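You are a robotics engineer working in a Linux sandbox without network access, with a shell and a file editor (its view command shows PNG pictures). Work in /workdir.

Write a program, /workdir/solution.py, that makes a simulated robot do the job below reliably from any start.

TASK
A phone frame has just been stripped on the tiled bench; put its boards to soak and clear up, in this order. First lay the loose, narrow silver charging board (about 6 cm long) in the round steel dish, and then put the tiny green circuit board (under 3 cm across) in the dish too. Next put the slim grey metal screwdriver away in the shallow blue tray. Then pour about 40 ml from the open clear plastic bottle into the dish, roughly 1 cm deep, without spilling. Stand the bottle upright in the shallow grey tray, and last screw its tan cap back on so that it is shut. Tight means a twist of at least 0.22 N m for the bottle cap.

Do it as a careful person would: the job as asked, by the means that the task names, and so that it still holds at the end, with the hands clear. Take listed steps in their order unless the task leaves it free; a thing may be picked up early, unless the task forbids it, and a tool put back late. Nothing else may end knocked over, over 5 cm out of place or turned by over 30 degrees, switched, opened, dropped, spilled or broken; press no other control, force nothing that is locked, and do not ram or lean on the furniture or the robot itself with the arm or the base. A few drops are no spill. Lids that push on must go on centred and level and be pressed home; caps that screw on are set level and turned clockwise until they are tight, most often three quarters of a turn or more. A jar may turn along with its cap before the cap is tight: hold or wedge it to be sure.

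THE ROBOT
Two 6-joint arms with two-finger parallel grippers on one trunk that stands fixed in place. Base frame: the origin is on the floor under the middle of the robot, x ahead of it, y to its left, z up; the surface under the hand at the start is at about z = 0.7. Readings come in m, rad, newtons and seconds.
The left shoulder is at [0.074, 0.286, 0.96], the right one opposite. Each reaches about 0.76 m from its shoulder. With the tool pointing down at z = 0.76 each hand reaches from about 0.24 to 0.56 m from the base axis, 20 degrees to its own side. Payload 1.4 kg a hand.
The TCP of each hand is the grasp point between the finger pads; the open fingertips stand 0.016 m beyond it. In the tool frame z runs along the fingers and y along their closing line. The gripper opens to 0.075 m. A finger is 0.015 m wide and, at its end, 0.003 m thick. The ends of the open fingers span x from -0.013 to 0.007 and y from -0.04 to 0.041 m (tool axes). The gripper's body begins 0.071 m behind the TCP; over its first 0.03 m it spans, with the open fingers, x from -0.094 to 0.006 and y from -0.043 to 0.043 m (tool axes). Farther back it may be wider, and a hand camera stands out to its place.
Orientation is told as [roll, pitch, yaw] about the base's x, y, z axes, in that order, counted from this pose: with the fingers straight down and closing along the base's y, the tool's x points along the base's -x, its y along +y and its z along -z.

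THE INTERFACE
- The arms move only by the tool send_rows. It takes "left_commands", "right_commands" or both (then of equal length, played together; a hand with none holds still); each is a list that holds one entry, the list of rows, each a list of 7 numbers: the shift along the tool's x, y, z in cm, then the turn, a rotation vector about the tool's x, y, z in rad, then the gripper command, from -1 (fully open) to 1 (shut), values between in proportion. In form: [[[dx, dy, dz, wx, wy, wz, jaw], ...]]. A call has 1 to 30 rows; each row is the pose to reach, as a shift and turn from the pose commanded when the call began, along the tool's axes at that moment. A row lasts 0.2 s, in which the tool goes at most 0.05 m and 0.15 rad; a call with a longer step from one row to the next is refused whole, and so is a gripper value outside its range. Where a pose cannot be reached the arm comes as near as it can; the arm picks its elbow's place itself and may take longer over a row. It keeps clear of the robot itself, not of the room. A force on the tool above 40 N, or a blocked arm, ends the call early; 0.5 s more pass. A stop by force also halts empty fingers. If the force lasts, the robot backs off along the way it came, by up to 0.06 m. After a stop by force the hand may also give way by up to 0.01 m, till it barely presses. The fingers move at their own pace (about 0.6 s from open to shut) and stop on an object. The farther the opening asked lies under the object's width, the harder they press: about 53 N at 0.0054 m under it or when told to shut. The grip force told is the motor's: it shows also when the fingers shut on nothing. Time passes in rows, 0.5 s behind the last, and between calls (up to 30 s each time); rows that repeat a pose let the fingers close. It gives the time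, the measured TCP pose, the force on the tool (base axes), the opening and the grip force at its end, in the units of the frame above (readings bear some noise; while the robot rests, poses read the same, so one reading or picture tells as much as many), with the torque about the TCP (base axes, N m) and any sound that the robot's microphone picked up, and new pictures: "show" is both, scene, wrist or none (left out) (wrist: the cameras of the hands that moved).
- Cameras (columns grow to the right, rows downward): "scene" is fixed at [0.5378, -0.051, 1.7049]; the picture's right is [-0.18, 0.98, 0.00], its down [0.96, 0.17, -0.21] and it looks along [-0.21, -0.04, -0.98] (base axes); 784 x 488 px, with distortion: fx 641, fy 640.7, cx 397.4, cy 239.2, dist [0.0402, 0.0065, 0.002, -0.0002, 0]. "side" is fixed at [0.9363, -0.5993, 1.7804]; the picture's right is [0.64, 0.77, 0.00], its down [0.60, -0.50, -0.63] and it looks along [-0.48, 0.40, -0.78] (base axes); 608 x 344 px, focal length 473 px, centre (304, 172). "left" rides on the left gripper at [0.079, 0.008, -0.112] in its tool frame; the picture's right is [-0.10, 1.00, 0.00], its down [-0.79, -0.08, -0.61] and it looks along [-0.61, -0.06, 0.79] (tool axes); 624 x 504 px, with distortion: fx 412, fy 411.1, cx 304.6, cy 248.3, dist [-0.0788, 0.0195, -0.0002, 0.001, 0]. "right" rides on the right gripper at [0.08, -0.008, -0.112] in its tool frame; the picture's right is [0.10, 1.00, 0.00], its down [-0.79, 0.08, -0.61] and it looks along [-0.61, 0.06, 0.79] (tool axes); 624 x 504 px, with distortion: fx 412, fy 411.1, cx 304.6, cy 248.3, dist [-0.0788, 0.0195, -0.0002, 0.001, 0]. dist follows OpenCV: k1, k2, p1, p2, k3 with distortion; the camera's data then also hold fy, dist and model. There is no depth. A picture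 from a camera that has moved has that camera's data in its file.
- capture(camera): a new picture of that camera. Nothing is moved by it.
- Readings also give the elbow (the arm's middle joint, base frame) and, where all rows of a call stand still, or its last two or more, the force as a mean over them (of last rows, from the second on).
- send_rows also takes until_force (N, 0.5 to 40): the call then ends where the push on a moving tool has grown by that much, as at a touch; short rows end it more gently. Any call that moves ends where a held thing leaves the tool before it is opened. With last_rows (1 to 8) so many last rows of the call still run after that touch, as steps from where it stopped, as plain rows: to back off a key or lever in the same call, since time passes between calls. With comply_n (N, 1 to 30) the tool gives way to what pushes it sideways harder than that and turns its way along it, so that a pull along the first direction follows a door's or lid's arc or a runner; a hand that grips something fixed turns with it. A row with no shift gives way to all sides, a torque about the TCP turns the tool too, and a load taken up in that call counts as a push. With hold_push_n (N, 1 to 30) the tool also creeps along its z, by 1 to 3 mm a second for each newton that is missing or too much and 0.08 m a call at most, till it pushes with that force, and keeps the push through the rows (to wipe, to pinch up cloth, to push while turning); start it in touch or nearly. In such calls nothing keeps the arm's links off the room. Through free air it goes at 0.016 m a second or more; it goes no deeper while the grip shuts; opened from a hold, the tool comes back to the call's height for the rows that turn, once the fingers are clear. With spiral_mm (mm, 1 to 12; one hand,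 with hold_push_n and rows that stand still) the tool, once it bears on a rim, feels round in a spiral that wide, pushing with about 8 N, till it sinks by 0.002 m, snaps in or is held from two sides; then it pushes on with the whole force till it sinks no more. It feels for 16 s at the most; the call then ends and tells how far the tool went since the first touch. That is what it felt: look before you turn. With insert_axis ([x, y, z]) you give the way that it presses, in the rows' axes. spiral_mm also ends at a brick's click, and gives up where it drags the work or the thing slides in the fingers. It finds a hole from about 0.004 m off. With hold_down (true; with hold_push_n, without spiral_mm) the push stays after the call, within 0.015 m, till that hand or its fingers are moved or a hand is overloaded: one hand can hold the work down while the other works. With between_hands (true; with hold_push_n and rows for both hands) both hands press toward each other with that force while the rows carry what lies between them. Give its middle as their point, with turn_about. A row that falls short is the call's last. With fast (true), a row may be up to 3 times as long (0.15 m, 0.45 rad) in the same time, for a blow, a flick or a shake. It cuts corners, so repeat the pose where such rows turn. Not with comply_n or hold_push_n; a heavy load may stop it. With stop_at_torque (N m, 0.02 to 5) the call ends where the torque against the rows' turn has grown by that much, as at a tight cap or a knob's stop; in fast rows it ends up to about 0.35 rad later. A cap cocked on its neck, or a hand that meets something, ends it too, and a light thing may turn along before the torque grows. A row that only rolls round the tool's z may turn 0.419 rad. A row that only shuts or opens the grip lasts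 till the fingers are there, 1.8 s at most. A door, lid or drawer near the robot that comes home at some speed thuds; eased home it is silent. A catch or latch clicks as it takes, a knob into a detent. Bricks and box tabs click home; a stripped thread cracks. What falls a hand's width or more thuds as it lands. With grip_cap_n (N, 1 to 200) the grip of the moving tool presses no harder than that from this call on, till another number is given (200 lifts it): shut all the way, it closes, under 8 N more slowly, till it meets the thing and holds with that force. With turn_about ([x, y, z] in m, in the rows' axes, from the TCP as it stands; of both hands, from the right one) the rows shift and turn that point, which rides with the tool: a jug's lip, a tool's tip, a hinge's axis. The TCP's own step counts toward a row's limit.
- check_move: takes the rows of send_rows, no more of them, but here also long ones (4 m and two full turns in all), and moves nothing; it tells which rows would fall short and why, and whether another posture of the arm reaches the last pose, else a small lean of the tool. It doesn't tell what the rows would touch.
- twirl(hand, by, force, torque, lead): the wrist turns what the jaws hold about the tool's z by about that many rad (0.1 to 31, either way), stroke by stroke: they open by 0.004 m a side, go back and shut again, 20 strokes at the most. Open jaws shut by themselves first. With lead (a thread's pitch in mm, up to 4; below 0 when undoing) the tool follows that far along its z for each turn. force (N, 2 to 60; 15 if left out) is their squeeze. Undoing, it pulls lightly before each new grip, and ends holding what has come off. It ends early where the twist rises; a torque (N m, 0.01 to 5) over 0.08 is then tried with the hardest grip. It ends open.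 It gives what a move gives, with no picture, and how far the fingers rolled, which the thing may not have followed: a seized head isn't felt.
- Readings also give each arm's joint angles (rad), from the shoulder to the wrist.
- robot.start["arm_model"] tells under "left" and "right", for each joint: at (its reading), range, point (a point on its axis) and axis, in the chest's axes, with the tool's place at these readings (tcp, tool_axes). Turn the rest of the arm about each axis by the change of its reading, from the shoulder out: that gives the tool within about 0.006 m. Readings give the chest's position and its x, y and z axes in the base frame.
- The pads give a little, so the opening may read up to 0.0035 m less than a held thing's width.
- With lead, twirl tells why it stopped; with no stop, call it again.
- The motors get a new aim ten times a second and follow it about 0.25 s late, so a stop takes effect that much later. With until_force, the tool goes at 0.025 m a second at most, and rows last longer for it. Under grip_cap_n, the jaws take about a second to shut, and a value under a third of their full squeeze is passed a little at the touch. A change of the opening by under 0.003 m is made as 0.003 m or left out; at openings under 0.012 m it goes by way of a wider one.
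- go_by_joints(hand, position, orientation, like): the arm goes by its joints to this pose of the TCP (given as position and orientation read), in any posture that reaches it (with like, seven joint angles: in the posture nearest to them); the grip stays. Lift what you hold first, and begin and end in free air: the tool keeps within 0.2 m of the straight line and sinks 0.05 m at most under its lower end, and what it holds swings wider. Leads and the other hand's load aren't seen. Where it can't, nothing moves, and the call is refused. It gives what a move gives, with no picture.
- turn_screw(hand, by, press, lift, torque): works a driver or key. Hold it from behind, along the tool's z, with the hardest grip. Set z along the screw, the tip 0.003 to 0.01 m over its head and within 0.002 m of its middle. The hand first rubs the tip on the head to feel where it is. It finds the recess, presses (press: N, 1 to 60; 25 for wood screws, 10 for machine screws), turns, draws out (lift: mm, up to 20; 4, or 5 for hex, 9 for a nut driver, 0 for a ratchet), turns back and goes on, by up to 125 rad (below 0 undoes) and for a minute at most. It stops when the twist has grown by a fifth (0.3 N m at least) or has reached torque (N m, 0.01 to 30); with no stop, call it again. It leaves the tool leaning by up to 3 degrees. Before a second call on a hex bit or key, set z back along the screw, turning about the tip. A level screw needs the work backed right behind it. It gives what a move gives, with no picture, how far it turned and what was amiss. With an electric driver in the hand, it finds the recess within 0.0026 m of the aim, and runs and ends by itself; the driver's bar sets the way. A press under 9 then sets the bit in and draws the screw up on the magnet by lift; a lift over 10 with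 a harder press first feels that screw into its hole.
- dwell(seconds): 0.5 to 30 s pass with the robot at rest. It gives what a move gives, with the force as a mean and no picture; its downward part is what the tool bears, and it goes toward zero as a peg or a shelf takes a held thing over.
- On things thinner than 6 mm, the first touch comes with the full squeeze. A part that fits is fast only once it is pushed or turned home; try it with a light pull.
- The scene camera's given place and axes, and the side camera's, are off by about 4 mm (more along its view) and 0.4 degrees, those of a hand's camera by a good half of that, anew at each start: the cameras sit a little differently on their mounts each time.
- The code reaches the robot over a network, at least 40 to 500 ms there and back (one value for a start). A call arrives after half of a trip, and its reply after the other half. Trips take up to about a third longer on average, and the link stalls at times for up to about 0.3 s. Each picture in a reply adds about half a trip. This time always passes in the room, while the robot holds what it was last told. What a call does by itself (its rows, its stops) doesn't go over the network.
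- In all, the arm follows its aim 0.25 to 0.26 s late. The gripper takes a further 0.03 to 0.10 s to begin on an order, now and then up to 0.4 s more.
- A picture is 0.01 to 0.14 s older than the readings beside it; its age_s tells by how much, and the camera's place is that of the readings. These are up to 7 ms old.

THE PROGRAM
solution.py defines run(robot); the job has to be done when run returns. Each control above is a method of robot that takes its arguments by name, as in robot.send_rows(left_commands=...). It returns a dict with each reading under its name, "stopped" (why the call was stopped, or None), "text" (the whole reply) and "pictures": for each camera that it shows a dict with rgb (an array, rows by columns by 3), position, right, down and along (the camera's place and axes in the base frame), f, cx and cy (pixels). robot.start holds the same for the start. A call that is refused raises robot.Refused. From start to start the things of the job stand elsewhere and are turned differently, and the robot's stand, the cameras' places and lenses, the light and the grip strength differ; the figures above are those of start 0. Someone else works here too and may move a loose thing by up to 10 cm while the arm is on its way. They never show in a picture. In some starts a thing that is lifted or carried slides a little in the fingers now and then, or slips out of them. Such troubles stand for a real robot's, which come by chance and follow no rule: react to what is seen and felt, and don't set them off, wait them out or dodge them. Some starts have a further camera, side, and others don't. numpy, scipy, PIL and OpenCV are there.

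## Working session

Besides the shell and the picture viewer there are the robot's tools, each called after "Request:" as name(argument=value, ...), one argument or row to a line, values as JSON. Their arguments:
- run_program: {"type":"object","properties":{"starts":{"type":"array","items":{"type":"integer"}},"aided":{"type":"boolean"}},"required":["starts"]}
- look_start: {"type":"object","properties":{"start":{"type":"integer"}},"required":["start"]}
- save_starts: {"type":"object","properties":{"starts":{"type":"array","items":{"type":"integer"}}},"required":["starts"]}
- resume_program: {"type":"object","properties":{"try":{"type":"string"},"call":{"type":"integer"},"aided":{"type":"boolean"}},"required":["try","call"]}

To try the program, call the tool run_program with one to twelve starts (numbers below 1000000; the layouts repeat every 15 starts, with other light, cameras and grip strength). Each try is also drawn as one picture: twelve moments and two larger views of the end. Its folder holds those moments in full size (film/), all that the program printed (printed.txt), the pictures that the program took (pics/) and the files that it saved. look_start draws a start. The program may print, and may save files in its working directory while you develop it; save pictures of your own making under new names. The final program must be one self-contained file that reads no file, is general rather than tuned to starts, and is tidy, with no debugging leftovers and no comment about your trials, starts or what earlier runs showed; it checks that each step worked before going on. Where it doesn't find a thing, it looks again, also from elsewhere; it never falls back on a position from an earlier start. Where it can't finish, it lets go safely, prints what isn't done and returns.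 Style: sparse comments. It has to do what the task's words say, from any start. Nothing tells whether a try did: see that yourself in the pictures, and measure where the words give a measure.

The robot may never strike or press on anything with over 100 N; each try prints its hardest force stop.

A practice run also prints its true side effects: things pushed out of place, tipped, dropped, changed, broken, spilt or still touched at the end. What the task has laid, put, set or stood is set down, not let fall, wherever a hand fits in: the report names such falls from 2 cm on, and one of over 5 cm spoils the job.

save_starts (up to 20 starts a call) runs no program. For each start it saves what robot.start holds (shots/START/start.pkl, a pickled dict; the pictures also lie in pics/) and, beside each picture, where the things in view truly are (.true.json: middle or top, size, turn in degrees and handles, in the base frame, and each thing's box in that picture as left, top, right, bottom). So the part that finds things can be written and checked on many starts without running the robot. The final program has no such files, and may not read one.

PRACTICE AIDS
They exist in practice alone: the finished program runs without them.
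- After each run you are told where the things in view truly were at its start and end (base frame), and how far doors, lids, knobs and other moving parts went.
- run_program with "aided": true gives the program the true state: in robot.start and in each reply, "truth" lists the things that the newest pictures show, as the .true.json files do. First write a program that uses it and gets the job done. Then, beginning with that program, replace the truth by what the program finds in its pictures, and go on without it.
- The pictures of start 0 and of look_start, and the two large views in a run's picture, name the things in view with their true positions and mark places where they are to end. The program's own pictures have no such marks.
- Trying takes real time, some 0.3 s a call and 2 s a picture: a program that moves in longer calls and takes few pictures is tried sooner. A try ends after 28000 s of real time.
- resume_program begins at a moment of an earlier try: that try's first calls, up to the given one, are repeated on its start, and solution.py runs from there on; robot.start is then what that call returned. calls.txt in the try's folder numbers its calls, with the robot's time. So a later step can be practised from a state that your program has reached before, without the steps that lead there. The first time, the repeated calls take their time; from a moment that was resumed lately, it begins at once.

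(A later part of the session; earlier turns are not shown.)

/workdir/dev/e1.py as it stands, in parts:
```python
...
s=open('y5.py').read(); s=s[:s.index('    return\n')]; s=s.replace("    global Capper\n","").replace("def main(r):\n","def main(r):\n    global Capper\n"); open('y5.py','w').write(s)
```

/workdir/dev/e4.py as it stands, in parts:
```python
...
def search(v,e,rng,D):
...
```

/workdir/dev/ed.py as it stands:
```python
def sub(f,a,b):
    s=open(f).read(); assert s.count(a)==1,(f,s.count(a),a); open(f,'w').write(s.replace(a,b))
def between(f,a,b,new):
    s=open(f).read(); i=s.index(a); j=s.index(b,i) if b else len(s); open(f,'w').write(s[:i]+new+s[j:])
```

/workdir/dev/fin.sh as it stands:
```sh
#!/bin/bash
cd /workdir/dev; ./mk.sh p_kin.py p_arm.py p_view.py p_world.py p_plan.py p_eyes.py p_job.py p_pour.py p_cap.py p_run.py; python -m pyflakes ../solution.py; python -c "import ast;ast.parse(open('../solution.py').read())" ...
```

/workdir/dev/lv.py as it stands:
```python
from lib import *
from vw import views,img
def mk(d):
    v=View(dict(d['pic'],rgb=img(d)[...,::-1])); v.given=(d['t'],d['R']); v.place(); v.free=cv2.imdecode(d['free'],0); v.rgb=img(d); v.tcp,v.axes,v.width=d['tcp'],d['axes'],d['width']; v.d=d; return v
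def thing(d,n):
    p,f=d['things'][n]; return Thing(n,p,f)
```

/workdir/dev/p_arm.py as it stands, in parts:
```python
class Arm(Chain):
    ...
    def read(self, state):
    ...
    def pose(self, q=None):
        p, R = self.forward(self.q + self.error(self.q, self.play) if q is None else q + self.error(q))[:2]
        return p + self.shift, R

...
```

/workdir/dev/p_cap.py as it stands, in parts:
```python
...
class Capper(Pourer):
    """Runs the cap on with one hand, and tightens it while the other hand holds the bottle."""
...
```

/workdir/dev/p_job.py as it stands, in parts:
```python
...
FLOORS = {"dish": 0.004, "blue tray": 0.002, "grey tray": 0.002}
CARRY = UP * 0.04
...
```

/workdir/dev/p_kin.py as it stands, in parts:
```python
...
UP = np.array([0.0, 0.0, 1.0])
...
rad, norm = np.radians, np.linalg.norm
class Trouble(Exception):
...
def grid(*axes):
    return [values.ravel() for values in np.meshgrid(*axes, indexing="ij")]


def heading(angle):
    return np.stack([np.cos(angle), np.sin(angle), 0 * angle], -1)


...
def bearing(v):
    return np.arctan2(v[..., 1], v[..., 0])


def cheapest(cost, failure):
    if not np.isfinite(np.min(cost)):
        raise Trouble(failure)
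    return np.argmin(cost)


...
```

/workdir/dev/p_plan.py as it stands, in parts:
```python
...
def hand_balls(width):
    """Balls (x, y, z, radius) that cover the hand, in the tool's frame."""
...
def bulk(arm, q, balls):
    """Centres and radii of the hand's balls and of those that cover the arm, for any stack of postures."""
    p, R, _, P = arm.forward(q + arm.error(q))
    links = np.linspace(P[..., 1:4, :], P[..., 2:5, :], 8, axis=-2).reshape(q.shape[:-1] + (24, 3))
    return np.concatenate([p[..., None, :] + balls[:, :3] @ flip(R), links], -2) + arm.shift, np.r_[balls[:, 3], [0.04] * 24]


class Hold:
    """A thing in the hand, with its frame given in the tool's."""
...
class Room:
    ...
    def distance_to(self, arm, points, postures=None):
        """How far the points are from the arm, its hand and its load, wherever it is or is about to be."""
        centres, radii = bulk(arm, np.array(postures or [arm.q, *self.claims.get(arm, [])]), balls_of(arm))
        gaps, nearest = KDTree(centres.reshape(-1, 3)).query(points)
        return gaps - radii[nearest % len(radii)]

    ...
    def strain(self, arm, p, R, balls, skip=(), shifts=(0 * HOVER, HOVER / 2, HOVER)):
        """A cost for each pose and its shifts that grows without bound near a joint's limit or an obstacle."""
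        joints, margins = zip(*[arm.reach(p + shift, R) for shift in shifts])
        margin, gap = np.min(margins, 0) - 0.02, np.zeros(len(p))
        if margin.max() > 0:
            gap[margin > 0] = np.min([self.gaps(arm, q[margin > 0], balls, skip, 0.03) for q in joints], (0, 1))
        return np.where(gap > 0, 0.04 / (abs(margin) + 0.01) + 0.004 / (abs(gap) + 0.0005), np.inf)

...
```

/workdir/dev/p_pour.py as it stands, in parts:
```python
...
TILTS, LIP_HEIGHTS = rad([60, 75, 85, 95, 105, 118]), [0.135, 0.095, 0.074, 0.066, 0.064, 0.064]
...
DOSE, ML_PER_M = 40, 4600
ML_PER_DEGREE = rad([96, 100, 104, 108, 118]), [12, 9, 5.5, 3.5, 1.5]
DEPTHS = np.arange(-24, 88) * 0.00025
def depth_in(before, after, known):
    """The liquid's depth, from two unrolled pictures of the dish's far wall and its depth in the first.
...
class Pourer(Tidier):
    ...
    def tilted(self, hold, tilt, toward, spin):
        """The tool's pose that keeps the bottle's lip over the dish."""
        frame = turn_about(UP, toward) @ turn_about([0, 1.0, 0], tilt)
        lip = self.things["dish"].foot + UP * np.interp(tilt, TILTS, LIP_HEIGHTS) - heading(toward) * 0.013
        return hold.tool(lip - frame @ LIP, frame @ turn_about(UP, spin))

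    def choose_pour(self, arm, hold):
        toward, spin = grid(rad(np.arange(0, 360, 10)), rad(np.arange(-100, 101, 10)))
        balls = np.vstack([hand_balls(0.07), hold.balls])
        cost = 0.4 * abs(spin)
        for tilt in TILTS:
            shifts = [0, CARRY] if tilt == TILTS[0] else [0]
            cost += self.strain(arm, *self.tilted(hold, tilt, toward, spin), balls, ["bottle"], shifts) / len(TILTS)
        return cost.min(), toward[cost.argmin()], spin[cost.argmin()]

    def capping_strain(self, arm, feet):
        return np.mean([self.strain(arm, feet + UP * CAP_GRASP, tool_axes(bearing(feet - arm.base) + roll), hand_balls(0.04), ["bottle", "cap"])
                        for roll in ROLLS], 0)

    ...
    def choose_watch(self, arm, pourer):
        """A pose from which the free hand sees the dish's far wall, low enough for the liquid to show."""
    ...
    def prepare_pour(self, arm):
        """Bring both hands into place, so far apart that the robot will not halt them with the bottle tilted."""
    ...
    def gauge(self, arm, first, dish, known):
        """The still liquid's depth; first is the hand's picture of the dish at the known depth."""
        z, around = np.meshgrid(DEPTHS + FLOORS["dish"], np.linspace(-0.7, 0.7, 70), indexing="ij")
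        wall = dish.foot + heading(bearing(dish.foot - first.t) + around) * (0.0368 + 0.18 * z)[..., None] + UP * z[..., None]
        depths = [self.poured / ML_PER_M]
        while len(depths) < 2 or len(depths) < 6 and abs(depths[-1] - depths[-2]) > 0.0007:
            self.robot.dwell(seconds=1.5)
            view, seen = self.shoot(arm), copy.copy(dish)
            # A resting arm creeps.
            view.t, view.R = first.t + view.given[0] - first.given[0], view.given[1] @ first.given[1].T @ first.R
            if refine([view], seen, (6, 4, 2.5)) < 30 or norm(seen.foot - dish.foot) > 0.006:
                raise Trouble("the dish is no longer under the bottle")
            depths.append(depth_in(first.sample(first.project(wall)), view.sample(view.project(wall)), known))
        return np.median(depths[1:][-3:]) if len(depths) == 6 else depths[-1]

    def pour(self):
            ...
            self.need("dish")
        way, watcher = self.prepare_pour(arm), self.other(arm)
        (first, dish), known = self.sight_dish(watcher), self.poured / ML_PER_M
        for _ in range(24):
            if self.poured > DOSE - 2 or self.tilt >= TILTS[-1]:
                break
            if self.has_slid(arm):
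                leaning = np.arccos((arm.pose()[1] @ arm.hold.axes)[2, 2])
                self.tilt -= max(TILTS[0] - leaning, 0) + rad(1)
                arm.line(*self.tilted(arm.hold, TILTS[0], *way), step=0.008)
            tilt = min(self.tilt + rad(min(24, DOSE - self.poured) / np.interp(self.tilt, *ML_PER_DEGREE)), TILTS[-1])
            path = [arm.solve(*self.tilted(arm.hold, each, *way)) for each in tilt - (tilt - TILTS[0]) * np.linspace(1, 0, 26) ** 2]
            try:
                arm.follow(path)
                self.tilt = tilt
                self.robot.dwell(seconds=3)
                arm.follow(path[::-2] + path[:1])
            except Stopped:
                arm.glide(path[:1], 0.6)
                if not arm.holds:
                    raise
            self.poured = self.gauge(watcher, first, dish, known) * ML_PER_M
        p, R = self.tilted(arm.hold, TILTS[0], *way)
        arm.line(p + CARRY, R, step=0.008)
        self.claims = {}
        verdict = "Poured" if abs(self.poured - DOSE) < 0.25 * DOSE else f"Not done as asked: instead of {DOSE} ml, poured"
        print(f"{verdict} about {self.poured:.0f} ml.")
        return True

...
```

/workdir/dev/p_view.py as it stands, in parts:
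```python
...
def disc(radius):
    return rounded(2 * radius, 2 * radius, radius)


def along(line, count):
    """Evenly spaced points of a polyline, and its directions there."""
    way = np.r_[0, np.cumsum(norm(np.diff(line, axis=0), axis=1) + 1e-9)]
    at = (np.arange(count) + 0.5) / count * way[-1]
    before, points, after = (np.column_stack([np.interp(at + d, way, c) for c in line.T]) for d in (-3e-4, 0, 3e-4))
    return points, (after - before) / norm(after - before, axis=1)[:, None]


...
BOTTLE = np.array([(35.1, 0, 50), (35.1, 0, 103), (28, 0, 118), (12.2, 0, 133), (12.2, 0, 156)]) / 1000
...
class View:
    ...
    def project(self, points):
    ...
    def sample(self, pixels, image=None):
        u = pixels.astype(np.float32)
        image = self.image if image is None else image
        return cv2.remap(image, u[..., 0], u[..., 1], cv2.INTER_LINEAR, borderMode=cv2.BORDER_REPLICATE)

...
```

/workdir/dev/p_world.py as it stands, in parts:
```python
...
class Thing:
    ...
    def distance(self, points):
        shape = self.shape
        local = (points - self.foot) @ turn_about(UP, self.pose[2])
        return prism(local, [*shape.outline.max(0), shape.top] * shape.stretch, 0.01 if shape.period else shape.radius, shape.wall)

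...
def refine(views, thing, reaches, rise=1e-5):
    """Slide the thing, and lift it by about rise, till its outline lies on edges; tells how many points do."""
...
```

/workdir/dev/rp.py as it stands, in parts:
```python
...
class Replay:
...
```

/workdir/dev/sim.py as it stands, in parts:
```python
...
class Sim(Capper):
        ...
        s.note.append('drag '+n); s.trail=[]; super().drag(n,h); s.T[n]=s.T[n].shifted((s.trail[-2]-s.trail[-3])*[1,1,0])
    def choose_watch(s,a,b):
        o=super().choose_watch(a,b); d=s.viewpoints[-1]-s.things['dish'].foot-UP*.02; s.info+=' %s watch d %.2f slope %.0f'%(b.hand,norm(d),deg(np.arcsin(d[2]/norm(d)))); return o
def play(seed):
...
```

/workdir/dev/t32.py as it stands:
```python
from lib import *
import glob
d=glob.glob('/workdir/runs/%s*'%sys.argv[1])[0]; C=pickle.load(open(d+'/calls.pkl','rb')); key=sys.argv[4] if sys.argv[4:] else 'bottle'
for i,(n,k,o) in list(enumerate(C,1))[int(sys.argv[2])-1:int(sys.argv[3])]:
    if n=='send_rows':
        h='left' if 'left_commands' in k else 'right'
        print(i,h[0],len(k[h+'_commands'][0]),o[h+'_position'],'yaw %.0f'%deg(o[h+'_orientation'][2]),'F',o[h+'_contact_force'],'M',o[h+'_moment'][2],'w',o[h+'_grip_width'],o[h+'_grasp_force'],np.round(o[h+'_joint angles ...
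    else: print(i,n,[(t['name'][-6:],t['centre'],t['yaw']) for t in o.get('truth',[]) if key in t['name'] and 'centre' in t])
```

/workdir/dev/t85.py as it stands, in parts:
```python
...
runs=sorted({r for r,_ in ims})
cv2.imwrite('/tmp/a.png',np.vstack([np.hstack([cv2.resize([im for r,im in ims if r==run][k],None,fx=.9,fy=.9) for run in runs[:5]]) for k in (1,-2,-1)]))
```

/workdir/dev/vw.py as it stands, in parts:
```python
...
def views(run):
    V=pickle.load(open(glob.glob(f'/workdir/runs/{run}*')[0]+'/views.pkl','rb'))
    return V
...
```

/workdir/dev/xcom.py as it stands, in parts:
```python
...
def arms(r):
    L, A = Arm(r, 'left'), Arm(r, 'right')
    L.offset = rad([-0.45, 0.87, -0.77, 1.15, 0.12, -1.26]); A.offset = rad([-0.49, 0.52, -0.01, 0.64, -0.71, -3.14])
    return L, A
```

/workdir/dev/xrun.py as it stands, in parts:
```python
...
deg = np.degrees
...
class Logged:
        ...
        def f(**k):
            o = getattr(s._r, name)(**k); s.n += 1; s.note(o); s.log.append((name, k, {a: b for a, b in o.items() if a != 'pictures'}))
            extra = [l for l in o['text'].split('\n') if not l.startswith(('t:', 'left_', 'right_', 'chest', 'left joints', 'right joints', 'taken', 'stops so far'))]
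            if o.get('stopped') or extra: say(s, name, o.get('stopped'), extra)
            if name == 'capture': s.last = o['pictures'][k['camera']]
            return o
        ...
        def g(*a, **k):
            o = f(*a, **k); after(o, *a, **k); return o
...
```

```bash
cd /workdir/runs/062_start1016; ls; cat printed.txt; tail -8 notes.txt | cut -c1-200; tail -5 calls.txt | cut -c1-250; free -m; dmesg 2>/dev/null | tail -3; cd ../062_start1015; grep -vE "look |picked|lies|MISSING" notes.txt | cut -c1-160
```

```text
calls.txt
film
film.png
notes.txt
pics
printed.txt
solution.py
Trying again: the hands are too close together at the dish.
Poured about 40 ml.
[191 536s] depth 4.9 tilt 103.0 ml 22
[197 554s] depth 6.9 tilt 105.8 ml 32
[199 556s] depth 7.1 tilt 105.8 ml 33
[205 574s] depth 7.9 tilt 107.4 ml 36
[207 577s] depth 7.6 tilt 107.4 ml 35
[213 594s] depth 8.6 tilt 108.7 ml 40
[215 597s] depth 8.6 tilt 108.7 ml 40
[216 600s] >>> Poured about 40 ml.
217 604.2 s send_rows
218 612.0 s send_rows
219 613.8 s send_rows
220 614.1 s capture
221 615.0 s capture
               total        used        free      shared  buff/cache   available
Mem:            3984         377        3367          13         474        3606
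Swap:              0           0           0
[37 112s] calib [-0.5 -0.5  0.3 -2.2 -0.4 -1.6] [-0.6 -0.4 -0.2 -0.4 -1.8  1.1] eye [-0.2  0.4 -0.3] [-0.7  3.1  0.9] noise [1.1 2.1 3.8] 16 [0.482 0.099] -4.0
[102 303s] bottle [ 0.651 -0.189] 0.0 dz -2.8
[105 307s] bottle [ 0.651 -0.189] 0.0 dz -3.5
[121 338s] check_move None ['every row is in reach']
[129 358s] depth 0.0 tilt 90.0 ml 0
[130 358s] SLID [-1.  0. 76.] 59.0
[136 376s] depth 0.0 tilt 91.0 ml 0
[142 394s] depth 0.0 tilt 93.0 ml 0
[143 394s] SLID [ 4.  0. 75.] 58.0
[149 412s] depth 0.0 tilt 92.3 ml 0
[150 412s] SLID [ 6.  0. 74.] 55.0
[156 431s] depth 0.0 tilt 90.5 ml 0
[162 448s] depth 0.0 tilt 92.5 ml 0
[168 465s] depth 0.0 tilt 94.5 ml 0
[174 482s] depth 0.0 tilt 96.5 ml 0
[180 499s] depth 0.0 tilt 98.6 ml 0
[186 516s] depth 1.4 tilt 101.0 ml 6
[188 519s] depth 1.4 tilt 101.0 ml 6
[194 536s] >>> Trying again: the dish is no longer under the bottle.
[203 563s] >>> Trying again: the dish is out of reach with this grip.
[209 579s] bottle [ 0.648 -0.191] 0.0 dz -3.3
[212 583s] bottle [ 0.648 -0.19 ] 0.0 dz -3.3
[224 605s] SLID [ 0. -0. 74.] 61.0
[229 613s] check_move None ['every row is in reach']
[237 634s] depth 2.8 tilt 108.2 ml 13
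[239 637s] depth 2.8 tilt 108.2 ml 13
[245 656s] depth 10.7 tilt 115.2 ml 49
[247 659s] depth 10.7 tilt 115.2 ml 49
[248 662s] >>> Poured about 49 ml.
[262 694s] bottle [ 0.372 -0.053] -0.0 dz 0.4
[262 694s] stood []
[275 735s] bottle [ 0.375 -0.049] -0.0 dz 1.0
[279 744s] bottle [ 0.373 -0.05 ] 0.0 dz 2.4
[288 775s] twist 100..-100 at -100 m 0.09 z -22.1
[294 790s] bottle [ 0.375 -0.052] 1.0 dz 4.0
[302 807s] across [ 0.375 -0.052] 1.0
[305 811s] across [ 0.374 -0.052] 1.0
[314 830s] twist -53..-105 at -104 m 0.12 z -12.4
[322 848s] send_rows stopped in row 10 (right hand): the torque grew by the amount asked; the commanded pose is now the measured one ['stopped in row 10 (right 
[322 848s] twist -53..-105 at -80 m 0.09 z -10.9
[323 850s] send_rows stopped in row 4 (right hand): the torque grew by the amount asked; the commanded pose is now the measured one ['stopped in row 4 (right ha
[323 850s] twist -80..-105 at -80 m 0.06 z -11.1
[330 864s] bottle [ 0.365 -0.056] 1.0 dz 2.6
```

```bash
cd /workdir/dev; export OMP_NUM_THREADS=1; python t32.py 062_start1015 174 200 | cut -c1-170; cat > t88.py <<'EOF'
from rp import *
r=Replay(sys.argv[1]); ims=[]
for n in map(int,sys.argv[2:]):
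    v=r.V[n]; im=cv2.imdecode(v['png'],1); im=cv2.resize(im,(500,404)); cv2.putText(im,str(n)+v['tag'],(5,20),0,.6,(0,255,255),2); ims.append(im)
while len(ims)%3: ims.append(ims[0]*0)
cv2.imwrite('/tmp/a.png',np.vstack([np.hstack(ims[i:i+3]) for i in range(0,len(ims),3)]))
EOF
python t88.py 062_start1015 188 189 194 123 239 247
```

```text
174 capture []
175 capture []
176 r 27 [0.4157, 0.1644, 0.7811] yaw -18 F [-3.8, -2.4, 1.8] M -0.04 w 0.0672 52.6  
177 dwell []
178 r 15 [0.4155, 0.1596, 0.7961] yaw -22 F [4.3, 3.9, -2.1] M -0.03 w 0.0672 53.4  
179 dwell []
180 capture []
181 capture []
182 r 27 [0.4165, 0.1647, 0.7847] yaw -18 F [-13.5, -7.7, 3.4] M -0.09 w 0.0671 53.5  
183 dwell []
184 r 15 [0.416, 0.1591, 0.7969] yaw -22 F [4.7, 4.4, -1.7] M 0.0 w 0.0671 52.6  
185 dwell []
186 capture []
187 dwell []
188 capture []
189 capture []
190 r 27 [0.4187, 0.1633, 0.7899] yaw -17 F [-6.7, -3.9, 1.8] M -0.01 w 0.0671 53.3  
191 dwell []
192 r 15 [0.4139, 0.1581, 0.7971] yaw -22 F [0.7, 1.1, -2.6] M -0.02 w 0.0671 52.2  
193 dwell []
194 capture []
195 l 3 [0.4766, 0.2506, 0.8465] yaw -88 F [-0.1, -0.5, -0.5] M -0.01 w 0.075 0.1  
196 l 19 [0.2293, 0.426, 0.9705] yaw 1 F [2.5, 0.7, 0.9] M -0.05 w 0.075 0.1  
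197 r 29 [0.6623, -0.1801, 0.7938] yaw 11 F [-0.1, 0.1, 0.8] M -0.05 w 0.0671 52.5  
198 r 2 [0.6645, -0.1872, 0.7947] yaw 13 F [3.2, 0.8, -2.8] M -0.01 w 0.0671 52.5  
199 r 6 [0.6622, -0.1842, 0.7798] yaw 13 F [-4.1, -0.7, 2.2] M 0.06 w 0.0671 51.9  
200 r 3 [0.6626, -0.185, 0.7803] yaw 13 F [-0.8, -0.5, 0.3] M -0.02 w 0.075 0.0  
```

View /tmp/a.png

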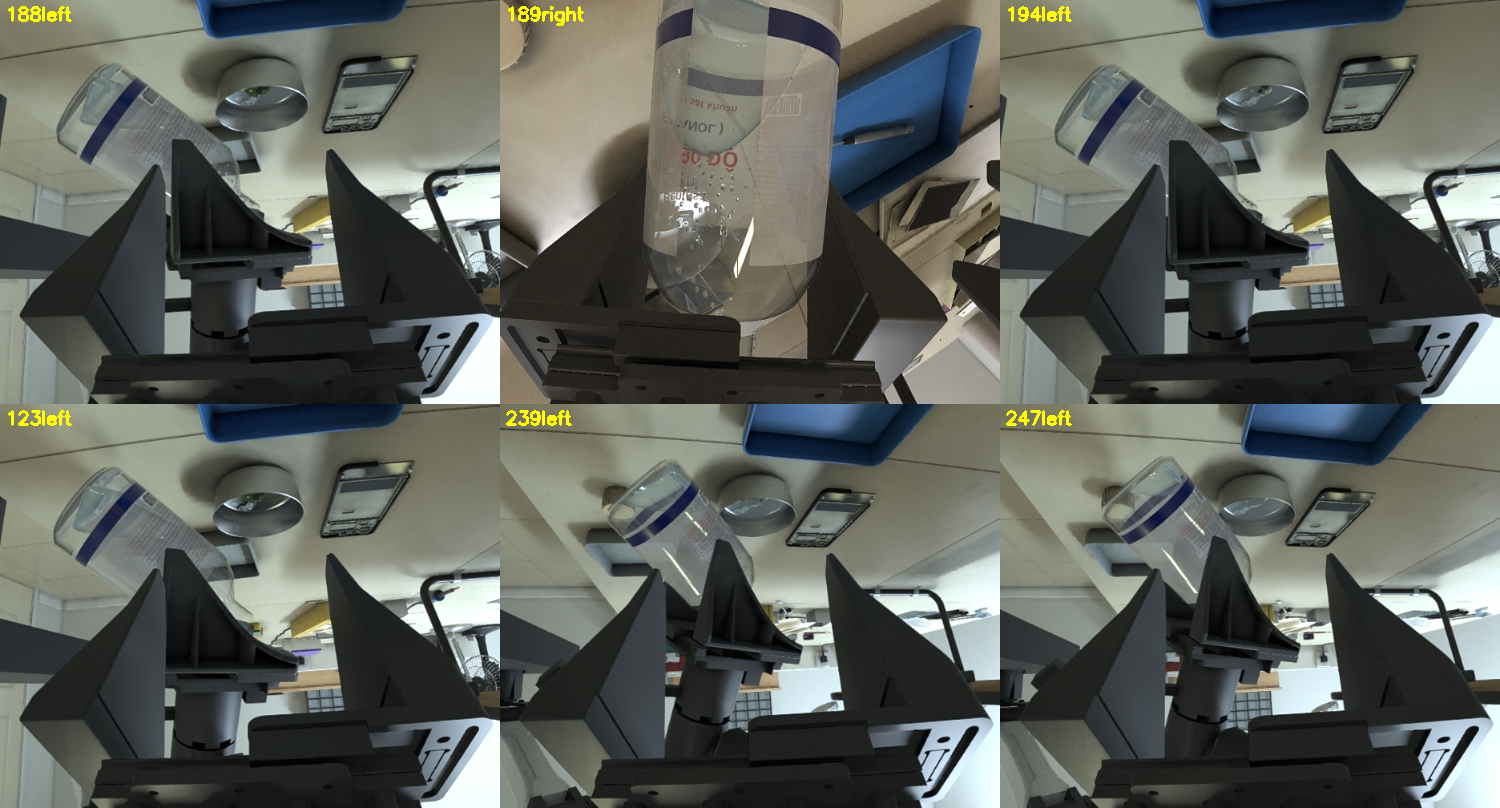

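```bash
cd /workdir/dev; export OMP_NUM_THREADS=1; cat rp.py; cat > t90.py <<'EOF'
from rp import *
import re
def setup(d):
    r=Replay(os.path.basename(d)); J=Capper(r); txt=open(d+'/notes.txt').read()
    m=re.search(r'calib \[(.*?)\] \[(.*?)\] eye \[(.*?)\] \[(.*?)\]',txt); G=[np.array(g.split(),float) for g in m.groups()]
    for k,a in enumerate(J.arms): a.offset[:]=rad(G[k]); a.eye=a.told_eye+G[2+k]/1e3
    return r,J,txt
if __name__=='__main__':
  for d in sorted(glob.glob('/workdir/runs/%s*'%sys.argv[1])):
    if not os.path.exists(d+'/views.pkl'): continue
    r,J,txt=setup(d); ns=[int(x) for x in re.findall(r'\[(\d+) \d+s\] (?:depth|>>> Trying again: the dish is no l)',txt)]; cm=[int(x) for x in re.findall(r'\[(\d+) \d+s\] check_move',txt)]; print(d[-4:],end=' '); f0=None
    for n in ns:
        c=max(x for x in cm if x<n); f=min(k for k in r.V if k>c)
        if f!=f0:
            f0=f; first=r.view(J,f); dish=Thing('dish',r.V[f]['things']['dish'][0]); k=refine([first],dish,(6,4,2.5),.003); print('\n  first',f,k,end=': ')
        view,seen=r.view(J,n),copy.copy(dish)
        view.t, view.R = first.t + view.given[0] - first.given[0], view.given[1] @ first.given[1].T @ first.R
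        k=refine([view],seen,(6,4,2.5)); px=view.project(seen.foot+UP*.03)-view.project(dish.foot+UP*.03); cr=view.project(dish.foot+UP*.03)-first.project(dish.foot+UP*.03)
        print('%d %.1fmm (%.1f|%.1f)'%(k,norm(seen.foot-dish.foot)*1e3,norm(px),norm(cr)),end=', ')
    print()
EOF
python t90.py 062
```

```text
from lv import *
import glob
class End(Exception): pass
class Replay:
    class Refused(Exception): pass
    def __init__(s,run):
        s.dir=d=glob.glob(f'/workdir/runs/{run}*')[0]; s.C=pickle.load(open(d+'/calls.pkl','rb')); s.V={v['n']:v for v in pickle.load(open(d+'/views.pkl','rb'))}
        s.start=pickle.load(open(d+'/start.pkl','rb')) if os.path.exists(d+'/start.pkl') else load(int(d.split('start')[1])); s.n=0; s.stop=10**9
    def __getattr__(s,name):
        def f(**k):
            if s.n>=min(len(s.C),s.stop): raise End()
            n,kk,o=s.C[s.n]; s.n+=1
            assert n==name,(s.n,n,name)
            if n=='capture': v=s.V[s.n]; o=dict(o,pictures={kk['camera']:dict(v['pic'],rgb=img(v)[...,::-1].copy())})
            return o
        return f
    def view(s,J,n):
        d=s.V[n]; pic=dict(d['pic'],rgb=img(d)[...,::-1].copy())
        if d['tag']=='scene':
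            v=View(pic); v.noise[:]=J.scene.noise if J.scene else 0; v.place()
        else:
            a=J.arms[d['tag']=='right']; a.q=None; a.play=0.; a.read(s.start)
            for nm,k,o in s.C[:n]:
                if nm=='send_rows' and a.hand+'_commands' in k: a.read(o)
            v=HandView(pic,a)
        v.rgb=img(d); v.d=d; return v
1011 
  first 119 60: 60 0.1mm (0.1|0.3), 57 0.2mm (0.1|0.4), 59 0.8mm (0.5|0.4), 59 0.7mm (0.5|0.4), 59 1.1mm (0.8|0.3), 60 0.7mm (0.6|0.3), 58 1.0mm (0.7|0.1), 60 0.9mm (0.7|0.1), 63 1.1mm (0.9|0.0), 63 1.1mm (0.9|0.0), 62 1.3mm (1.1|0.2), 60 1.3mm (1.1|0.2), 60 1.3mm (1.1|0.3), 58 1.4mm (1.3|0.3), 62 1.5mm (1.3|0.4), 
1012 
  first 116 64: 66 0.6mm (0.3|0.5), 61 0.4mm (0.3|0.9), 66 0.5mm (0.3|1.3), 65 0.5mm (0.4|1.5), 66 0.8mm (0.6|1.5), 65 0.7mm (0.6|1.7), 65 1.0mm (0.7|1.6), 65 1.1mm (0.8|1.7), 67 1.0mm (0.8|1.9), 62 1.0mm (0.7|1.9), 66 0.9mm (0.7|2.0), 65 0.9mm (0.7|2.1), 65 1.1mm (0.9|2.1), 66 1.3mm (0.9|2.0), 67 1.5mm (1.1|1.9), 66 1.4mm (1.1|2.0), 65 1.6mm (1.2|2.1), 67 1.5mm (1.1|2.1), 66 1.6mm (1.2|2.1), 66 1.6mm (1.2|2.2), 
1013 
  first 145 69: 68 0.7mm (0.4|0.4), 68 1.1mm (0.6|0.6), 69 0.7mm (0.7|1.3), 68 0.6mm (0.6|1.3), 68 0.7mm (0.7|1.4), 66 1.6mm (1.0|0.7), 69 1.7mm (1.1|0.7), 68 1.7mm (1.1|0.7), 68 1.8mm (1.2|0.6), 68 1.7mm (1.1|0.7), 68 0.8mm (0.6|1.1), 68 0.8mm (0.6|1.1), 
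1014 
  first 142 22: 16 3.0mm (2.3|0.3), 20 0.5mm (0.5|0.2), 18 2.5mm (1.9|0.4), 21 0.2mm (0.3|0.2), 24 0.5mm (0.3|0.4), 20 0.2mm (0.1|0.6), 17 0.7mm (0.6|0.4), 22 1.0mm (0.7|0.6), 21 0.8mm (0.5|0.6), 17 1.1mm (1.0|0.7), 19 1.1mm (0.6|0.8), 19 0.9mm (0.5|1.1), 
1015 
  first 123 69: 65 0.1mm (0.1|0.4), 68 0.3mm (0.2|0.5), 63 0.9mm (0.6|0.4), 68 0.8mm (0.6|0.6), 68 0.8mm (0.6|0.7), 68 0.8mm (0.6|0.8), 66 2.2mm (1.8|1.0), 67 3.1mm (2.8|1.0), 67 3.1mm (2.8|1.1), 68 5.0mm (4.5|1.3), 67 4.9mm (4.5|1.2), 64 6.3mm (5.8|1.2), 
  first 231 64: 61 0.2mm (0.2|1.3), 63 0.4mm (0.4|1.5), 64 0.5mm (0.5|2.2), 65 0.6mm (0.6|2.3), 
1017 
  first 144 57: 58 0.1mm (0.1|1.2), 58 0.1mm (0.1|1.8), 57 0.9mm (0.6|2.1), 56 1.0mm (0.6|2.3), 56 1.1mm (0.7|2.4), 52 1.0mm (0.7|2.4), 54 0.6mm (0.5|2.6), 54 0.7mm (0.6|2.6), 54 0.8mm (0.7|2.6), 52 0.7mm (0.6|2.6), 53 1.0mm (0.6|2.5), 53 1.0mm (0.7|2.5), 54 1.1mm (0.8|2.6), 53 1.1mm (0.8|2.7), 
1018 
  first 128 58: 56 0.5mm (0.4|1.2), 61 0.6mm (0.5|1.9), 57 1.1mm (0.8|2.4), 57 1.1mm (0.8|2.6), 57 1.3mm (1.1|2.3), 58 0.8mm (1.1|2.1), 56 0.8mm (1.2|2.1), 60 0.9mm (1.3|2.2), 55 0.9mm (1.0|2.2), 59 1.4mm (1.6|2.0), 59 1.2mm (1.4|2.0), 57 1.2mm (1.5|2.0), 63 1.2mm (1.5|2.2), 65 1.2mm (1.5|2.3), 63 1.2mm (1.5|2.3), 63 1.2mm (1.5|2.3), 64 1.3mm (1.5|2.3), 
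1019 
  first 116 64: 59 0.1mm (0.1|0.8), 63 0.2mm (0.2|1.1), 60 0.3mm (0.2|1.5), 59 0.2mm (0.2|1.4), 60 0.6mm (0.3|1.1), 64 0.6mm (0.4|1.1), 66 0.4mm (0.3|0.9), 66 0.4mm (0.3|0.9), 64 0.5mm (0.3|0.8), 64 0.5mm (0.3|0.8), 62 0.5mm (0.3|0.6), 63 0.4mm (0.4|0.5), 
```

```bash
cd /workdir/dev; export OMP_NUM_THREADS=1; cat > t91.py <<'EOF'
from t90 import *
r,J,txt=setup('/workdir/runs/062_start1015')
g=lambda n:np.float32(cv2.cvtColor(img(r.V[n]),cv2.COLOR_BGR2GRAY))
a=g(123)
for n in (162,168,174,180,186,194):
    b=g(n); out=[]
    for nm,(x0,y0,x1,y1) in dict(dish=(262,68,385,172),phone=(400,65,520,170),tray=(250,0,510,50),fing=(400,190,520,330)).items():
        w=cv2.createHanningWindow((x1-x0,y1-y0),cv2.CV_32F); out.append('%s %.1f,%.1f'%(nm,*cv2.phaseCorrelate(a[y0:y1,x0:x1].copy(),b[y0:y1,x0:x1].copy(),w)[0]))
    print(n,out)
arm=J.arms[1]; arm.q=None; arm.read(r.start); W=J.arms[0]
for i,(nm,k,o) in enumerate(r.C[:192],1):
    if nm=='send_rows' and 'left_commands' in k: W.read(o)
    if nm=='send_rows' and 'right_commands' in k:
        arm.read(o)
        if i>150 and len(k['right_commands'][0])==27:
            v=r.V[max(n for n in r.V if n<i and r.V[n]['tag']=='right')]; T={n:Thing(n,*t) for n,t in v['things'].items()}; p,R=arm.pose()
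            h=Hold(Thing('bottle',[0,0,0]),p,R); h.foot,h.axes=v['hold'][1:]; hb=hand_balls(.067); c=p+hb[:,:3]@R.T
            prof=np.vstack([np.c_[disc(rr),np.full(36,z)] for rr,_,z in along(np.vstack([BOTTLE[0]*[1,1,0],BOTTLE]),60)[0]]); cb=p+(h.foot+prof@h.axes.T)@R.T
            print(i,o['right_contact_force'],'tilt %.0f'%deg(np.arccos((R@h.axes)[2,2])),'lip',((p+R@(h.foot+h.axes[:,2]*.156)-T['dish'].foot)*1e3).round(),{n:(round((t.distance(c)-hb[:,3]).min()*1e3),round(t.distance(cb).min()*1e3)) for n,t in T.items()},'arms %.0f'%(1e3*(J.distance_to(W,bulk(arm,arm.q,hb)[0],[W.q])-bulk(arm,arm.q,hb)[1]).min()))
EOF
python t91.py
```

```text
162 ['dish 1.4,-0.2', 'phone 2.7,-0.8', 'tray -13.7,0.6', 'fing 0.0,0.1']
168 ['dish 1.9,-1.0', 'phone 3.0,-0.9', 'tray -12.6,1.9', 'fing 0.0,0.1']
174 ['dish 2.8,-1.4', 'phone 3.2,-0.9', 'tray -6.5,-2.0', 'fing -0.1,0.1']
180 ['dish 3.0,-1.3', 'phone 3.2,-0.9', 'tray -2.7,-0.7', 'fing -0.0,0.1']
186 ['dish 4.3,-2.0', 'phone 3.4,-0.9', 'tray -4.6,-0.6', 'fing 0.0,0.1']
194 ['dish 4.9,-4.4', 'phone 3.4,-0.9', 'tray -4.0,-0.1', 'fing -0.1,0.1']
152 [-6.1, -4.1, 0.7] tilt 92 lip [-5. 10. 75.] {'blue tray': (58, 44), 'grey tray': (36, 88), 'phone': (90, 100), 'dish': (11, 17), 'can': (319, 313), 'cap': (64, 67)} arms 73
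158 [-4.2, -2.8, 1.3] tilt 91 lip [-5.  7. 80.] {'blue tray': (60, 47), 'grey tray': (35, 88), 'phone': (88, 103), 'dish': (10, 20), 'can': (317, 311), 'cap': (66, 69)} arms 71
164 [4.0, 1.9, 1.3] tilt 93 lip [-4.  7. 78.] {'blue tray': (62, 48), 'grey tray': (33, 88), 'phone': (86, 102), 'dish': (8, 21), 'can': (317, 310), 'cap': (68, 71)} arms 70
170 [-6.7, -3.3, 2.0] tilt 95 lip [-4.  6. 78.] {'blue tray': (65, 50), 'grey tray': (32, 87), 'phone': (85, 101), 'dish': (7, 22), 'can': (318, 312), 'cap': (68, 72)} arms 69
176 [-3.8, -2.4, 1.8] tilt 97 lip [-4.  6. 80.] {'blue tray': (69, 53), 'grey tray': (32, 88), 'phone': (85, 102), 'dish': (8, 25), 'can': (318, 311), 'cap': (71, 75)} arms 66
182 [-13.5, -7.7, 3.4] tilt 100 lip [-3.  6. 79.] {'blue tray': (72, 54), 'grey tray': (31, 88), 'phone': (83, 102), 'dish': (7, 26), 'can': (318, 311), 'cap': (73, 77)} arms 64
190 [-6.7, -3.9, 1.8] tilt 103 lip [-1.  5. 80.] {'blue tray': (77, 58), 'grey tray': (30, 88), 'phone': (80, 101), 'dish': (6, 29), 'can': (319, 311), 'cap': (77, 81)} arms 62
```

```bash
cd /workdir/dev; export OMP_NUM_THREADS=1; cat > t92.py <<'EOF'
from t90 import *
def lag(a,b):
    a,b=(np.gradient(x[...,0],axis=0) for x in (a,b)); c=[(a[12:-12]*np.roll(b,-k,0)[12:-12]).sum() for k in range(-10,11)]; return (np.argmax(c)-10)*.25
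for d in sorted(sum([glob.glob('/workdir/runs/%s*'%a) for a in sys.argv[1:]],[])):
    if not os.path.exists(d+'/views.pkl'): continue
    r,J,txt=setup(d); L=re.findall(r'\[(\d+) \d+s\] depth ([\d.]+)',txt); cm=[int(x) for x in re.findall(r'\[(\d+) \d+s\] check_move',txt)]; print(d[-13:],end=' '); f0=None
    for n,dep in [(int(a),float(b)) for a,b in L if float(b)>0][-7:]:
        c=max(x for x in cm if x<n); f=min(k for k in r.V if k>c)
        if f!=f0:
            f0=f; first=r.view(J,f); dish=Thing('dish',r.V[f]['things']['dish'][0]); k=refine([first],dish,(6,4,2.5),.003); print('[%d]'%k,end=' ')
        view,seen=r.view(J,n),copy.copy(dish)
        view.t, view.R = first.t + view.given[0] - first.given[0], view.given[1] @ first.given[1].T @ first.R
        k=refine([view],seen,(6,4,2.5))
        def wall(Z):
            z, around = np.meshgrid(Z + FLOORS["dish"], np.linspace(-0.7, 0.7, 70), indexing="ij")
            return dish.foot + heading(bearing(dish.foot - first.t) + around) * (0.0368 + 0.18 * z)[..., None] + UP * z[..., None]
        W,U=wall(DEPTHS),wall(np.arange(80,145)*.00025); s=seen.foot-dish.foot; S=lambda v,w:v.sample(v.project(w))
        print('%.1f:%.1f/%.1f(%+.2f/%+.2f)'%(dep,depth_in(S(first,W),S(view,W),0)*1e3,depth_in(S(first,W),S(view,W+s),0)*1e3,lag(S(first,U),S(view,U)),lag(S(first,U),S(view,U+s))),end=' ')
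    print()
EOF
timeout 570 python t92.py 061 062
```

```text
061_start1006 [65] 6.0:5.8/6.4(-0.25/+0.00) 5.8:5.8/6.4(-0.25/+0.00) 8.4:8.4/9.3(-0.50/+0.00) 8.4:8.4/9.3(-0.50/+0.00) 
061_start1007 [64] 6.4:6.0/6.7(-0.50/-0.25) 6.7:6.2/7.1(-0.50/+0.00) 8.5:8.2/9.1(-0.50/+0.00) 8.5:8.2/9.1(-0.25/+0.00) 
061_start1009 [64] 3.1:3.1/3.1(-0.25/+0.00) 6.8:6.6/6.8(-0.25/+0.00) 6.8:6.8/6.8(-0.25/+0.00) 7.9:7.7/8.0(-0.25/+0.00) 7.7:7.7/8.0(-0.25/+0.00) 8.6:8.6/9.0(-0.25/+0.00) 8.8:8.8/9.0(-0.25/+0.00) 
/061_start241 [67] 1.6:1.3/2.2(-0.50/+0.00) 6.0:5.8/6.6(-0.50/-0.25) 6.0:5.8/6.6(-0.50/+0.00) 8.0:7.9/8.4(-0.50/+0.00) 8.2:8.0/8.6(-0.50/+0.00) 8.0:7.8/8.8(-0.75/+0.00) 8.4:8.2/9.1(-0.75/+0.00) 
/061_start259 [31] 4.7:3.1/5.6(-0.75/+2.00) 7.3:5.9/9.1(-0.50/+2.25) 7.1:5.7/9.4(-0.75/+2.00) 7.8:6.4/10.1(-0.50/+2.25) 7.8:6.4/9.8(-0.50/+2.25) 8.6:7.2/10.3(-0.50/+2.25) 8.7:7.3/10.6(-0.50/+2.25) 
/061_start267 [62] 8.6:8.1/8.2(+0.00/+0.25) 8.6:8.1/8.2(+0.00/+0.25) 
062_start1011 [60] 6.2:6.2/6.8(-0.25/+0.25) 6.4:6.4/7.0(-0.25/+0.25) 6.0:6.0/6.8(-0.50/+0.25) 7.3:7.1/8.1(-0.50/+0.25) 7.3:7.1/8.1(-0.50/+0.00) 7.9:7.7/8.6(-0.50/+0.00) 8.4:8.4/9.3(-0.50/+0.00) 
062_start1012 [64] 6.3:6.2/7.1(-0.25/+0.25) 7.1:6.9/8.0(-0.50/+0.25) 7.1:6.9/8.0(-0.50/+0.00) 8.2:8.0/9.0(-0.50/+0.00) 8.2:8.0/9.0(-0.50/+0.00) 8.2:8.2/9.3(-0.75/+0.00) 8.6:8.4/9.5(-0.50/+0.00) 
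062_start1013 [69] 2.5:2.3/3.5(-0.75/+0.00) 2.5:2.3/3.3(-0.75/+0.00) 6.5:6.5/7.7(-0.50/+0.25) 6.5:6.3/7.5(-0.50/+0.25) 9.1:9.1/9.5(+0.00/+0.25) 9.3:9.3/9.7(+0.00/+0.25) 
062_start1014 [22] 4.7:4.7/3.4(+1.25/+0.75) 4.3:4.1/2.7(+0.00/+0.75) 8.0:3.6/3.3(+1.00/+0.75) 8.0:3.6/3.1(+1.25/+0.75) 8.6:3.6/3.3(+0.00/+0.75) 
062_start1015 [69] 1.4:1.4/4.0(-2.25/+0.00) 1.4:1.4/4.0(-2.25/+0.00) [64] 2.8:1.4/1.4(-0.25/+0.00) 2.8:1.4/1.4(+0.00/+0.00) 10.7:10.7/10.7(+0.00/+0.00) 10.7:10.7/10.7(+0.00/+0.00) 
062_start1017 [57] 1.3:2.1/2.5(-0.25/+0.25) 5.3:6.0/6.5(-0.25/+0.25) 5.4:6.2/6.7(-0.25/+0.25) 7.8:8.4/9.1(-0.25/+0.25) 7.8:8.4/9.1(-0.25/+0.25) 8.2:8.7/9.3(-0.25/+0.25) 8.4:8.9/9.7(-0.25/+0.25) 
062_start1018 [58] 4.9:4.9/4.3(+0.25/+0.00) 5.1:4.9/4.1(+0.25/+0.00) 5.6:5.6/5.1(+0.25/+0.00) 7.9:7.9/7.6(+0.25/+0.00) 7.6:7.9/7.6(+0.25/+0.00) 8.6:8.6/8.3(+0.25/+0.00) 8.6:8.6/8.3(+0.25/+0.00) 
062_start1019 [64] 0.7:0.7/0.0(+0.25/+0.00) 3.6:3.6/3.6(-0.25/+0.00) 3.8:3.6/3.8(+0.00/+0.00) 7.3:7.1/7.5(-0.25/+0.00) 7.3:7.5/7.7(+0.00/+0.00) 7.8:7.8/8.2(-0.25/+0.00) 8.4:8.4/8.6(+0.00/+0.00) 
```

```bash
cd /workdir/dev; export OMP_NUM_THREADS=1; cat > /tmp/e.py <<'EOF'
import sys; sys.path.insert(0,'/workdir/dev')
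from ed import *
sub('p_pour.py','''            # A resting arm creeps.
            view.t, view.R = first.t + view.given[0] - first.given[0], view.given[1] @ first.given[1].T @ first.R
            if refine([view], seen, (6, 4, 2.5)) < 30 or norm(seen.foot - dish.foot) > 0.006:
                raise Trouble("the dish is no longer under the bottle")
            depths.append(depth_in(first.sample(first.project(wall)), view.sample(view.project(wall)), known))
''','''            # A resting arm creeps, and its readings tell only a part of that.
            view.t, view.R = first.t + view.given[0] - first.given[0], view.given[1] @ first.given[1].T @ first.R
            if refine([view], seen, (8, 6, 4, 2.5)) < 30 or norm(seen.foot - dish.foot) > 0.01:
                raise Trouble("the dish is no longer under the bottle")
            depths.append(depth_in(first.sample(first.project(wall)), view.sample(view.project(wall + seen.foot - dish.foot)), known))
''')
between('p_pour.py','    def choose_pour(self','    def capping_strain','''    def pouring_strain(self, arm, hold, toward, spin):
        balls = np.vstack([hand_balls(0.07) + [0, 0, 0, 0.008], hold.balls])
        return np.mean([self.strain(arm, *self.tilted(hold, tilt, toward, spin), balls, ["bottle"], [0, CARRY] if tilt == TILTS[0] else [0])
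                        for tilt in TILTS], 0)

    def choose_pour(self, arm, hold):
        toward, spin = grid(rad(np.arange(0, 360, 10)), rad(np.arange(-100, 101, 10)))
        cost = 0.4 * abs(spin) + self.pouring_strain(arm, hold, toward, spin)
        return cost.min(), toward[cost.argmin()], spin[cost.argmin()]

''')
sub('p_pour.py','''                self.tilt -= max(TILTS[0] - leaning, 0) + rad(1)
''','''                self.tilt -= max(TILTS[0] - leaning, 0) + rad(1)
                cheapest(self.pouring_strain(arm, arm.hold, *np.vstack(way)), "the bottle has slid too far to pour this way")
''')
sub('p_pour.py','''            tilt = min(self.tilt + rad(min(24, DOSE - self.poured) / np.interp(self.tilt, *ML_PER_DEGREE)), TILTS[-1])
''','''            wanted = min(24, DOSE - self.poured)
            tilt = min(self.tilt + rad(wanted / np.interp(self.tilt, *ML_PER_DEGREE)), TILTS[-1])
''')
sub('p_pour.py','''            self.poured = self.gauge(watcher, first, dish, known) * ML_PER_M
''','''            try:
                self.poured = self.gauge(watcher, first, dish, known) * ML_PER_M
            except Trouble:
                # Once the liquid flows, a step gives about what it is meant to.
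                self.poured += wanted * (self.poured > 3)
                raise
''')
sub('sim.py',"    def choose_watch(s,a,b):\n","    def prepare_pour(s,a):\n        w=super().prepare_pour(a); hb=hand_balls(.07); g=[(s.things['dish'].distance(p+hb[:,:3]@R.T)-hb[:,3]).min() for p,R in (s.tilted(a.hold,t,*w) for t in TILTS)]; s.info+=' spin %.0f gap %.0f'%(deg(w[1]),min(g)*1e3); return w\n    def choose_watch(s,a,b):\n")
EOF
python /tmp/e.py; (ALL=1 timeout 560 python sim.py "range(0,15)" > /tmp/s1.txt 2>&1) & (SLIDE=1 timeout 560 python sim.py "range(15,75)" > /tmp/s2.txt 2>&1); wait; cat /tmp/s1.txt | cut -c1-200; grep -vE "\{('(drag|way) [a-z]*': 1(, )?)*\} \{\}" /tmp/s2.txt | cut -c1-250; for s in 062_start1011 062_start1018 061_start1009 062_start1019; do echo $s; sed -n '/stood/,$p' ../runs/$s/notes.txt | grep -E "bottle|neck|twist 100|seated" | cut -c1-130; done
```

```text
0 4s  right watch d 0.38 slope 30 spin 0 gap 31 {} {}
1 5s  right watch d 0.34 slope 30 spin 0 gap 32 {} {}
2 5s  right watch d 0.38 slope 30 spin 0 gap 32 {} {}
3 4s  right watch d 0.34 slope 30 spin -10 gap 25 {} {}
4 4s  right watch d 0.34 slope 30 spin 20 gap 18 {} {}
5 4s  right watch d 0.38 slope 30 spin 0 gap 32 {} {}
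6 4s  right watch d 0.34 slope 30 spin -20 gap 17 {} {}
7 4s  left watch d 0.38 slope 30 spin 0 gap 32 {} {}
8 5s  right watch d 0.38 slope 30 spin 20 gap 17 {'drag charger': 1} {}
9 4s  right watch d 0.38 slope 30 spin 0 gap 32 {} {}
10 3s  right watch d 0.34 slope 30 spin 30 gap 21 {} {}
11 5s  right watch d 0.34 slope 30 spin -20 gap 28 {'drag chip': 1} {}
12 7s  right watch d 0.38 slope 30 spin 0 gap 32 {'drag chip': 1} {}
13 5s  right watch d 0.34 slope 30 spin 10 gap 25 {} {}
14 3s  right watch d 0.38 slope 30 spin 10 gap 25 {} {}
19 6s  right watch d 0.30 slope 30 spin -30 gap 21 slid@pour right watch d 0.34 slope 30 spin -30 gap 21 {'the bottle has slid too far to pour this way.': 1, 'the dish is out of reach with this grip.': 1} {}
25 6s  slid@take_bottle slid@take_bottle right watch d 0.38 slope 30 spin 10 gap 22 {'the dish is out of reach with this grip.': 1} {}
29 6s  slid@take_bottle slid@prepare_pour right watch d 0.38 slope 30 spin 10 gap 25 {'the dish is out of reach with this grip.': 1} {}
39 3s  right watch d 0.38 slope 30 spin 0 gap 32 slid@pour slid@pour right watch d 0.38 slope 30 spin 0 gap 24 {'the bottle has slid too far to pour this way.': 1} {}
51 6s  right watch d 0.34 slope 30 spin -20 gap 18 slid@pour right watch d 0.38 slope 30 spin -20 gap 18 {'the bottle has slid too far to pour this way.': 1, 'the dish is out of reach with this grip.': 1} {}
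64 8s  right watch d 0.34 slope 30 spin -20 gap 17 slid@pour right watch d 0.34 slope 30 spin -20 gap 17 slid@pour right watch d 0.38 slope 30 spin -20 gap 17 {'the bottle has slid too far to pour this way.': 2, 'the dish is out of reach with this gr
65 10s  slid@take_bottle right watch d 0.38 slope 30 spin 0 gap 25 slid@pour right watch d 0.34 slope 30 spin 0 gap 32 {'the bottle has slid too far to pour this way.': 1, 'the dish is out of reach with this grip.': 1} {}
71 5s  slid@take_bottle slid@prepare_pour right watch d 0.38 slope 30 spin 30 gap 22 {'the dish is out of reach with this grip.': 1} {}
062_start1011
[224 571s] bottle [ 0.417 -0.213] -0.0 dz 2.9
[228 578s] bottle [ 0.418 -0.214] -0.0 dz 2.4
[234 595s] >>> Trying again: the cap does not go over the neck.
[238 605s] bottle [ 0.419 -0.214] -0.0 dz 3.0
[242 612s] bottle [ 0.42  -0.214] -1.0 dz 2.1
[248 629s] >>> Trying again: the cap does not go over the neck.
[252 639s] bottle [ 0.421 -0.215] -1.0 dz 3.2
[256 647s] bottle [ 0.422 -0.215] -1.0 dz 2.0
[265 675s] twist 100..-100 at -100 m 0.07 z -22.1
[271 689s] bottle [ 0.421 -0.216] -1.0 dz 2.4
[296 739s] bottle [ 0.411 -0.222] 1.0 dz 0.7
062_start1018
[242 654s] bottle [ 0.429 -0.288] -0.0 dz 3.3
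[246 662s] bottle [ 0.43  -0.288] 0.0 dz 1.0
[252 680s] >>> Trying again: the cap does not go over the neck.
[256 690s] bottle [ 0.429 -0.288] 0.0 dz 2.7
[260 699s] bottle [ 0.43  -0.288] 0.0 dz 1.0
[269 730s] twist 100..-100 at -100 m 0.05 z -22.5
[275 745s] bottle [ 0.427 -0.29 ] 1.0 dz 1.7
[309 812s] bottle [ 0.415 -0.29 ] -1.0 dz -0.3
061_start1009
[202 517s] stood [('bottle', [0.38, -0.129, 0.826], 1, 65.0), ('grey tray', [0.382, -0.128, 0.712], 0, 18.0)]
[205 520s] held bottle [ 2.  4. -1.] tilt 1 vs 0
[214 533s] bottle err [-2.  -7.7]  dz 0.6
[214 533s] stood [('bottle', [0.38, -0.129, 0.78], 0, 62.0), ('grey tray', [0.382, -0.128, 0.712], 0, 18.0)]
[227 566s] bottle err [-0.4 -4.5]  dz 1.3
[231 572s] bottle err [-0.8 -4.6]  dz 0.6
[237 587s] >>> Trying again: the cap does not go over the neck.
[241 597s] bottle err [-0.6 -4.7]  dz 2.7
[245 603s] bottle err [-0.9 -4.9]  dz 1.6
[252 618s] seated cap-bottle [0.0, 1.0, 74.0] yaw b 62.0 c-b 194.0 tilts 1 1 [ 3.4 -0.  14.4]
[257 630s] twist 100..-100 at -100 m 0.06 z -20.9 cap-bottle [0.0, 0.0, 71.0] yaw b 58.0 c-b 358.0 tilts 0 0
[263 644s] bottle err [-1.6 -5.3]  dz 2.8
[290 683s] twist -15..-105 at -91 m 0.03 z -13.1 cap-bottle [0.0, 0.0, 70.0] yaw b 56.0 c-b 283.0 tilts 0 0
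[293 685s] twist -91..-105 at -92 m 0.07 z -12.7 cap-bottle [1.0, 0.0, 70.0] yaw b 55.0 c-b 284.0 tilts 1 1
[300 697s] bottle err [-1.7 -4.7]  dz 1.0
[301 697s] tight True cap-bottle [0.0, 0.0, 70.0] yaw b 65.0 c-b 285.0 tilts 0 0
062_start1019
[206 561s] bottle [ 0.322 -0.248] 0.0 dz 3.1
[210 569s] bottle [ 0.322 -0.248] 0.0 dz 2.3
[219 600s] twist 100..-100 at -100 m 0.10 z -22.6
[225 614s] bottle [ 0.317 -0.246] 1.0 dz 1.7
[255 676s] bottle [ 0.311 -0.247] 2.0 dz -0.3
```

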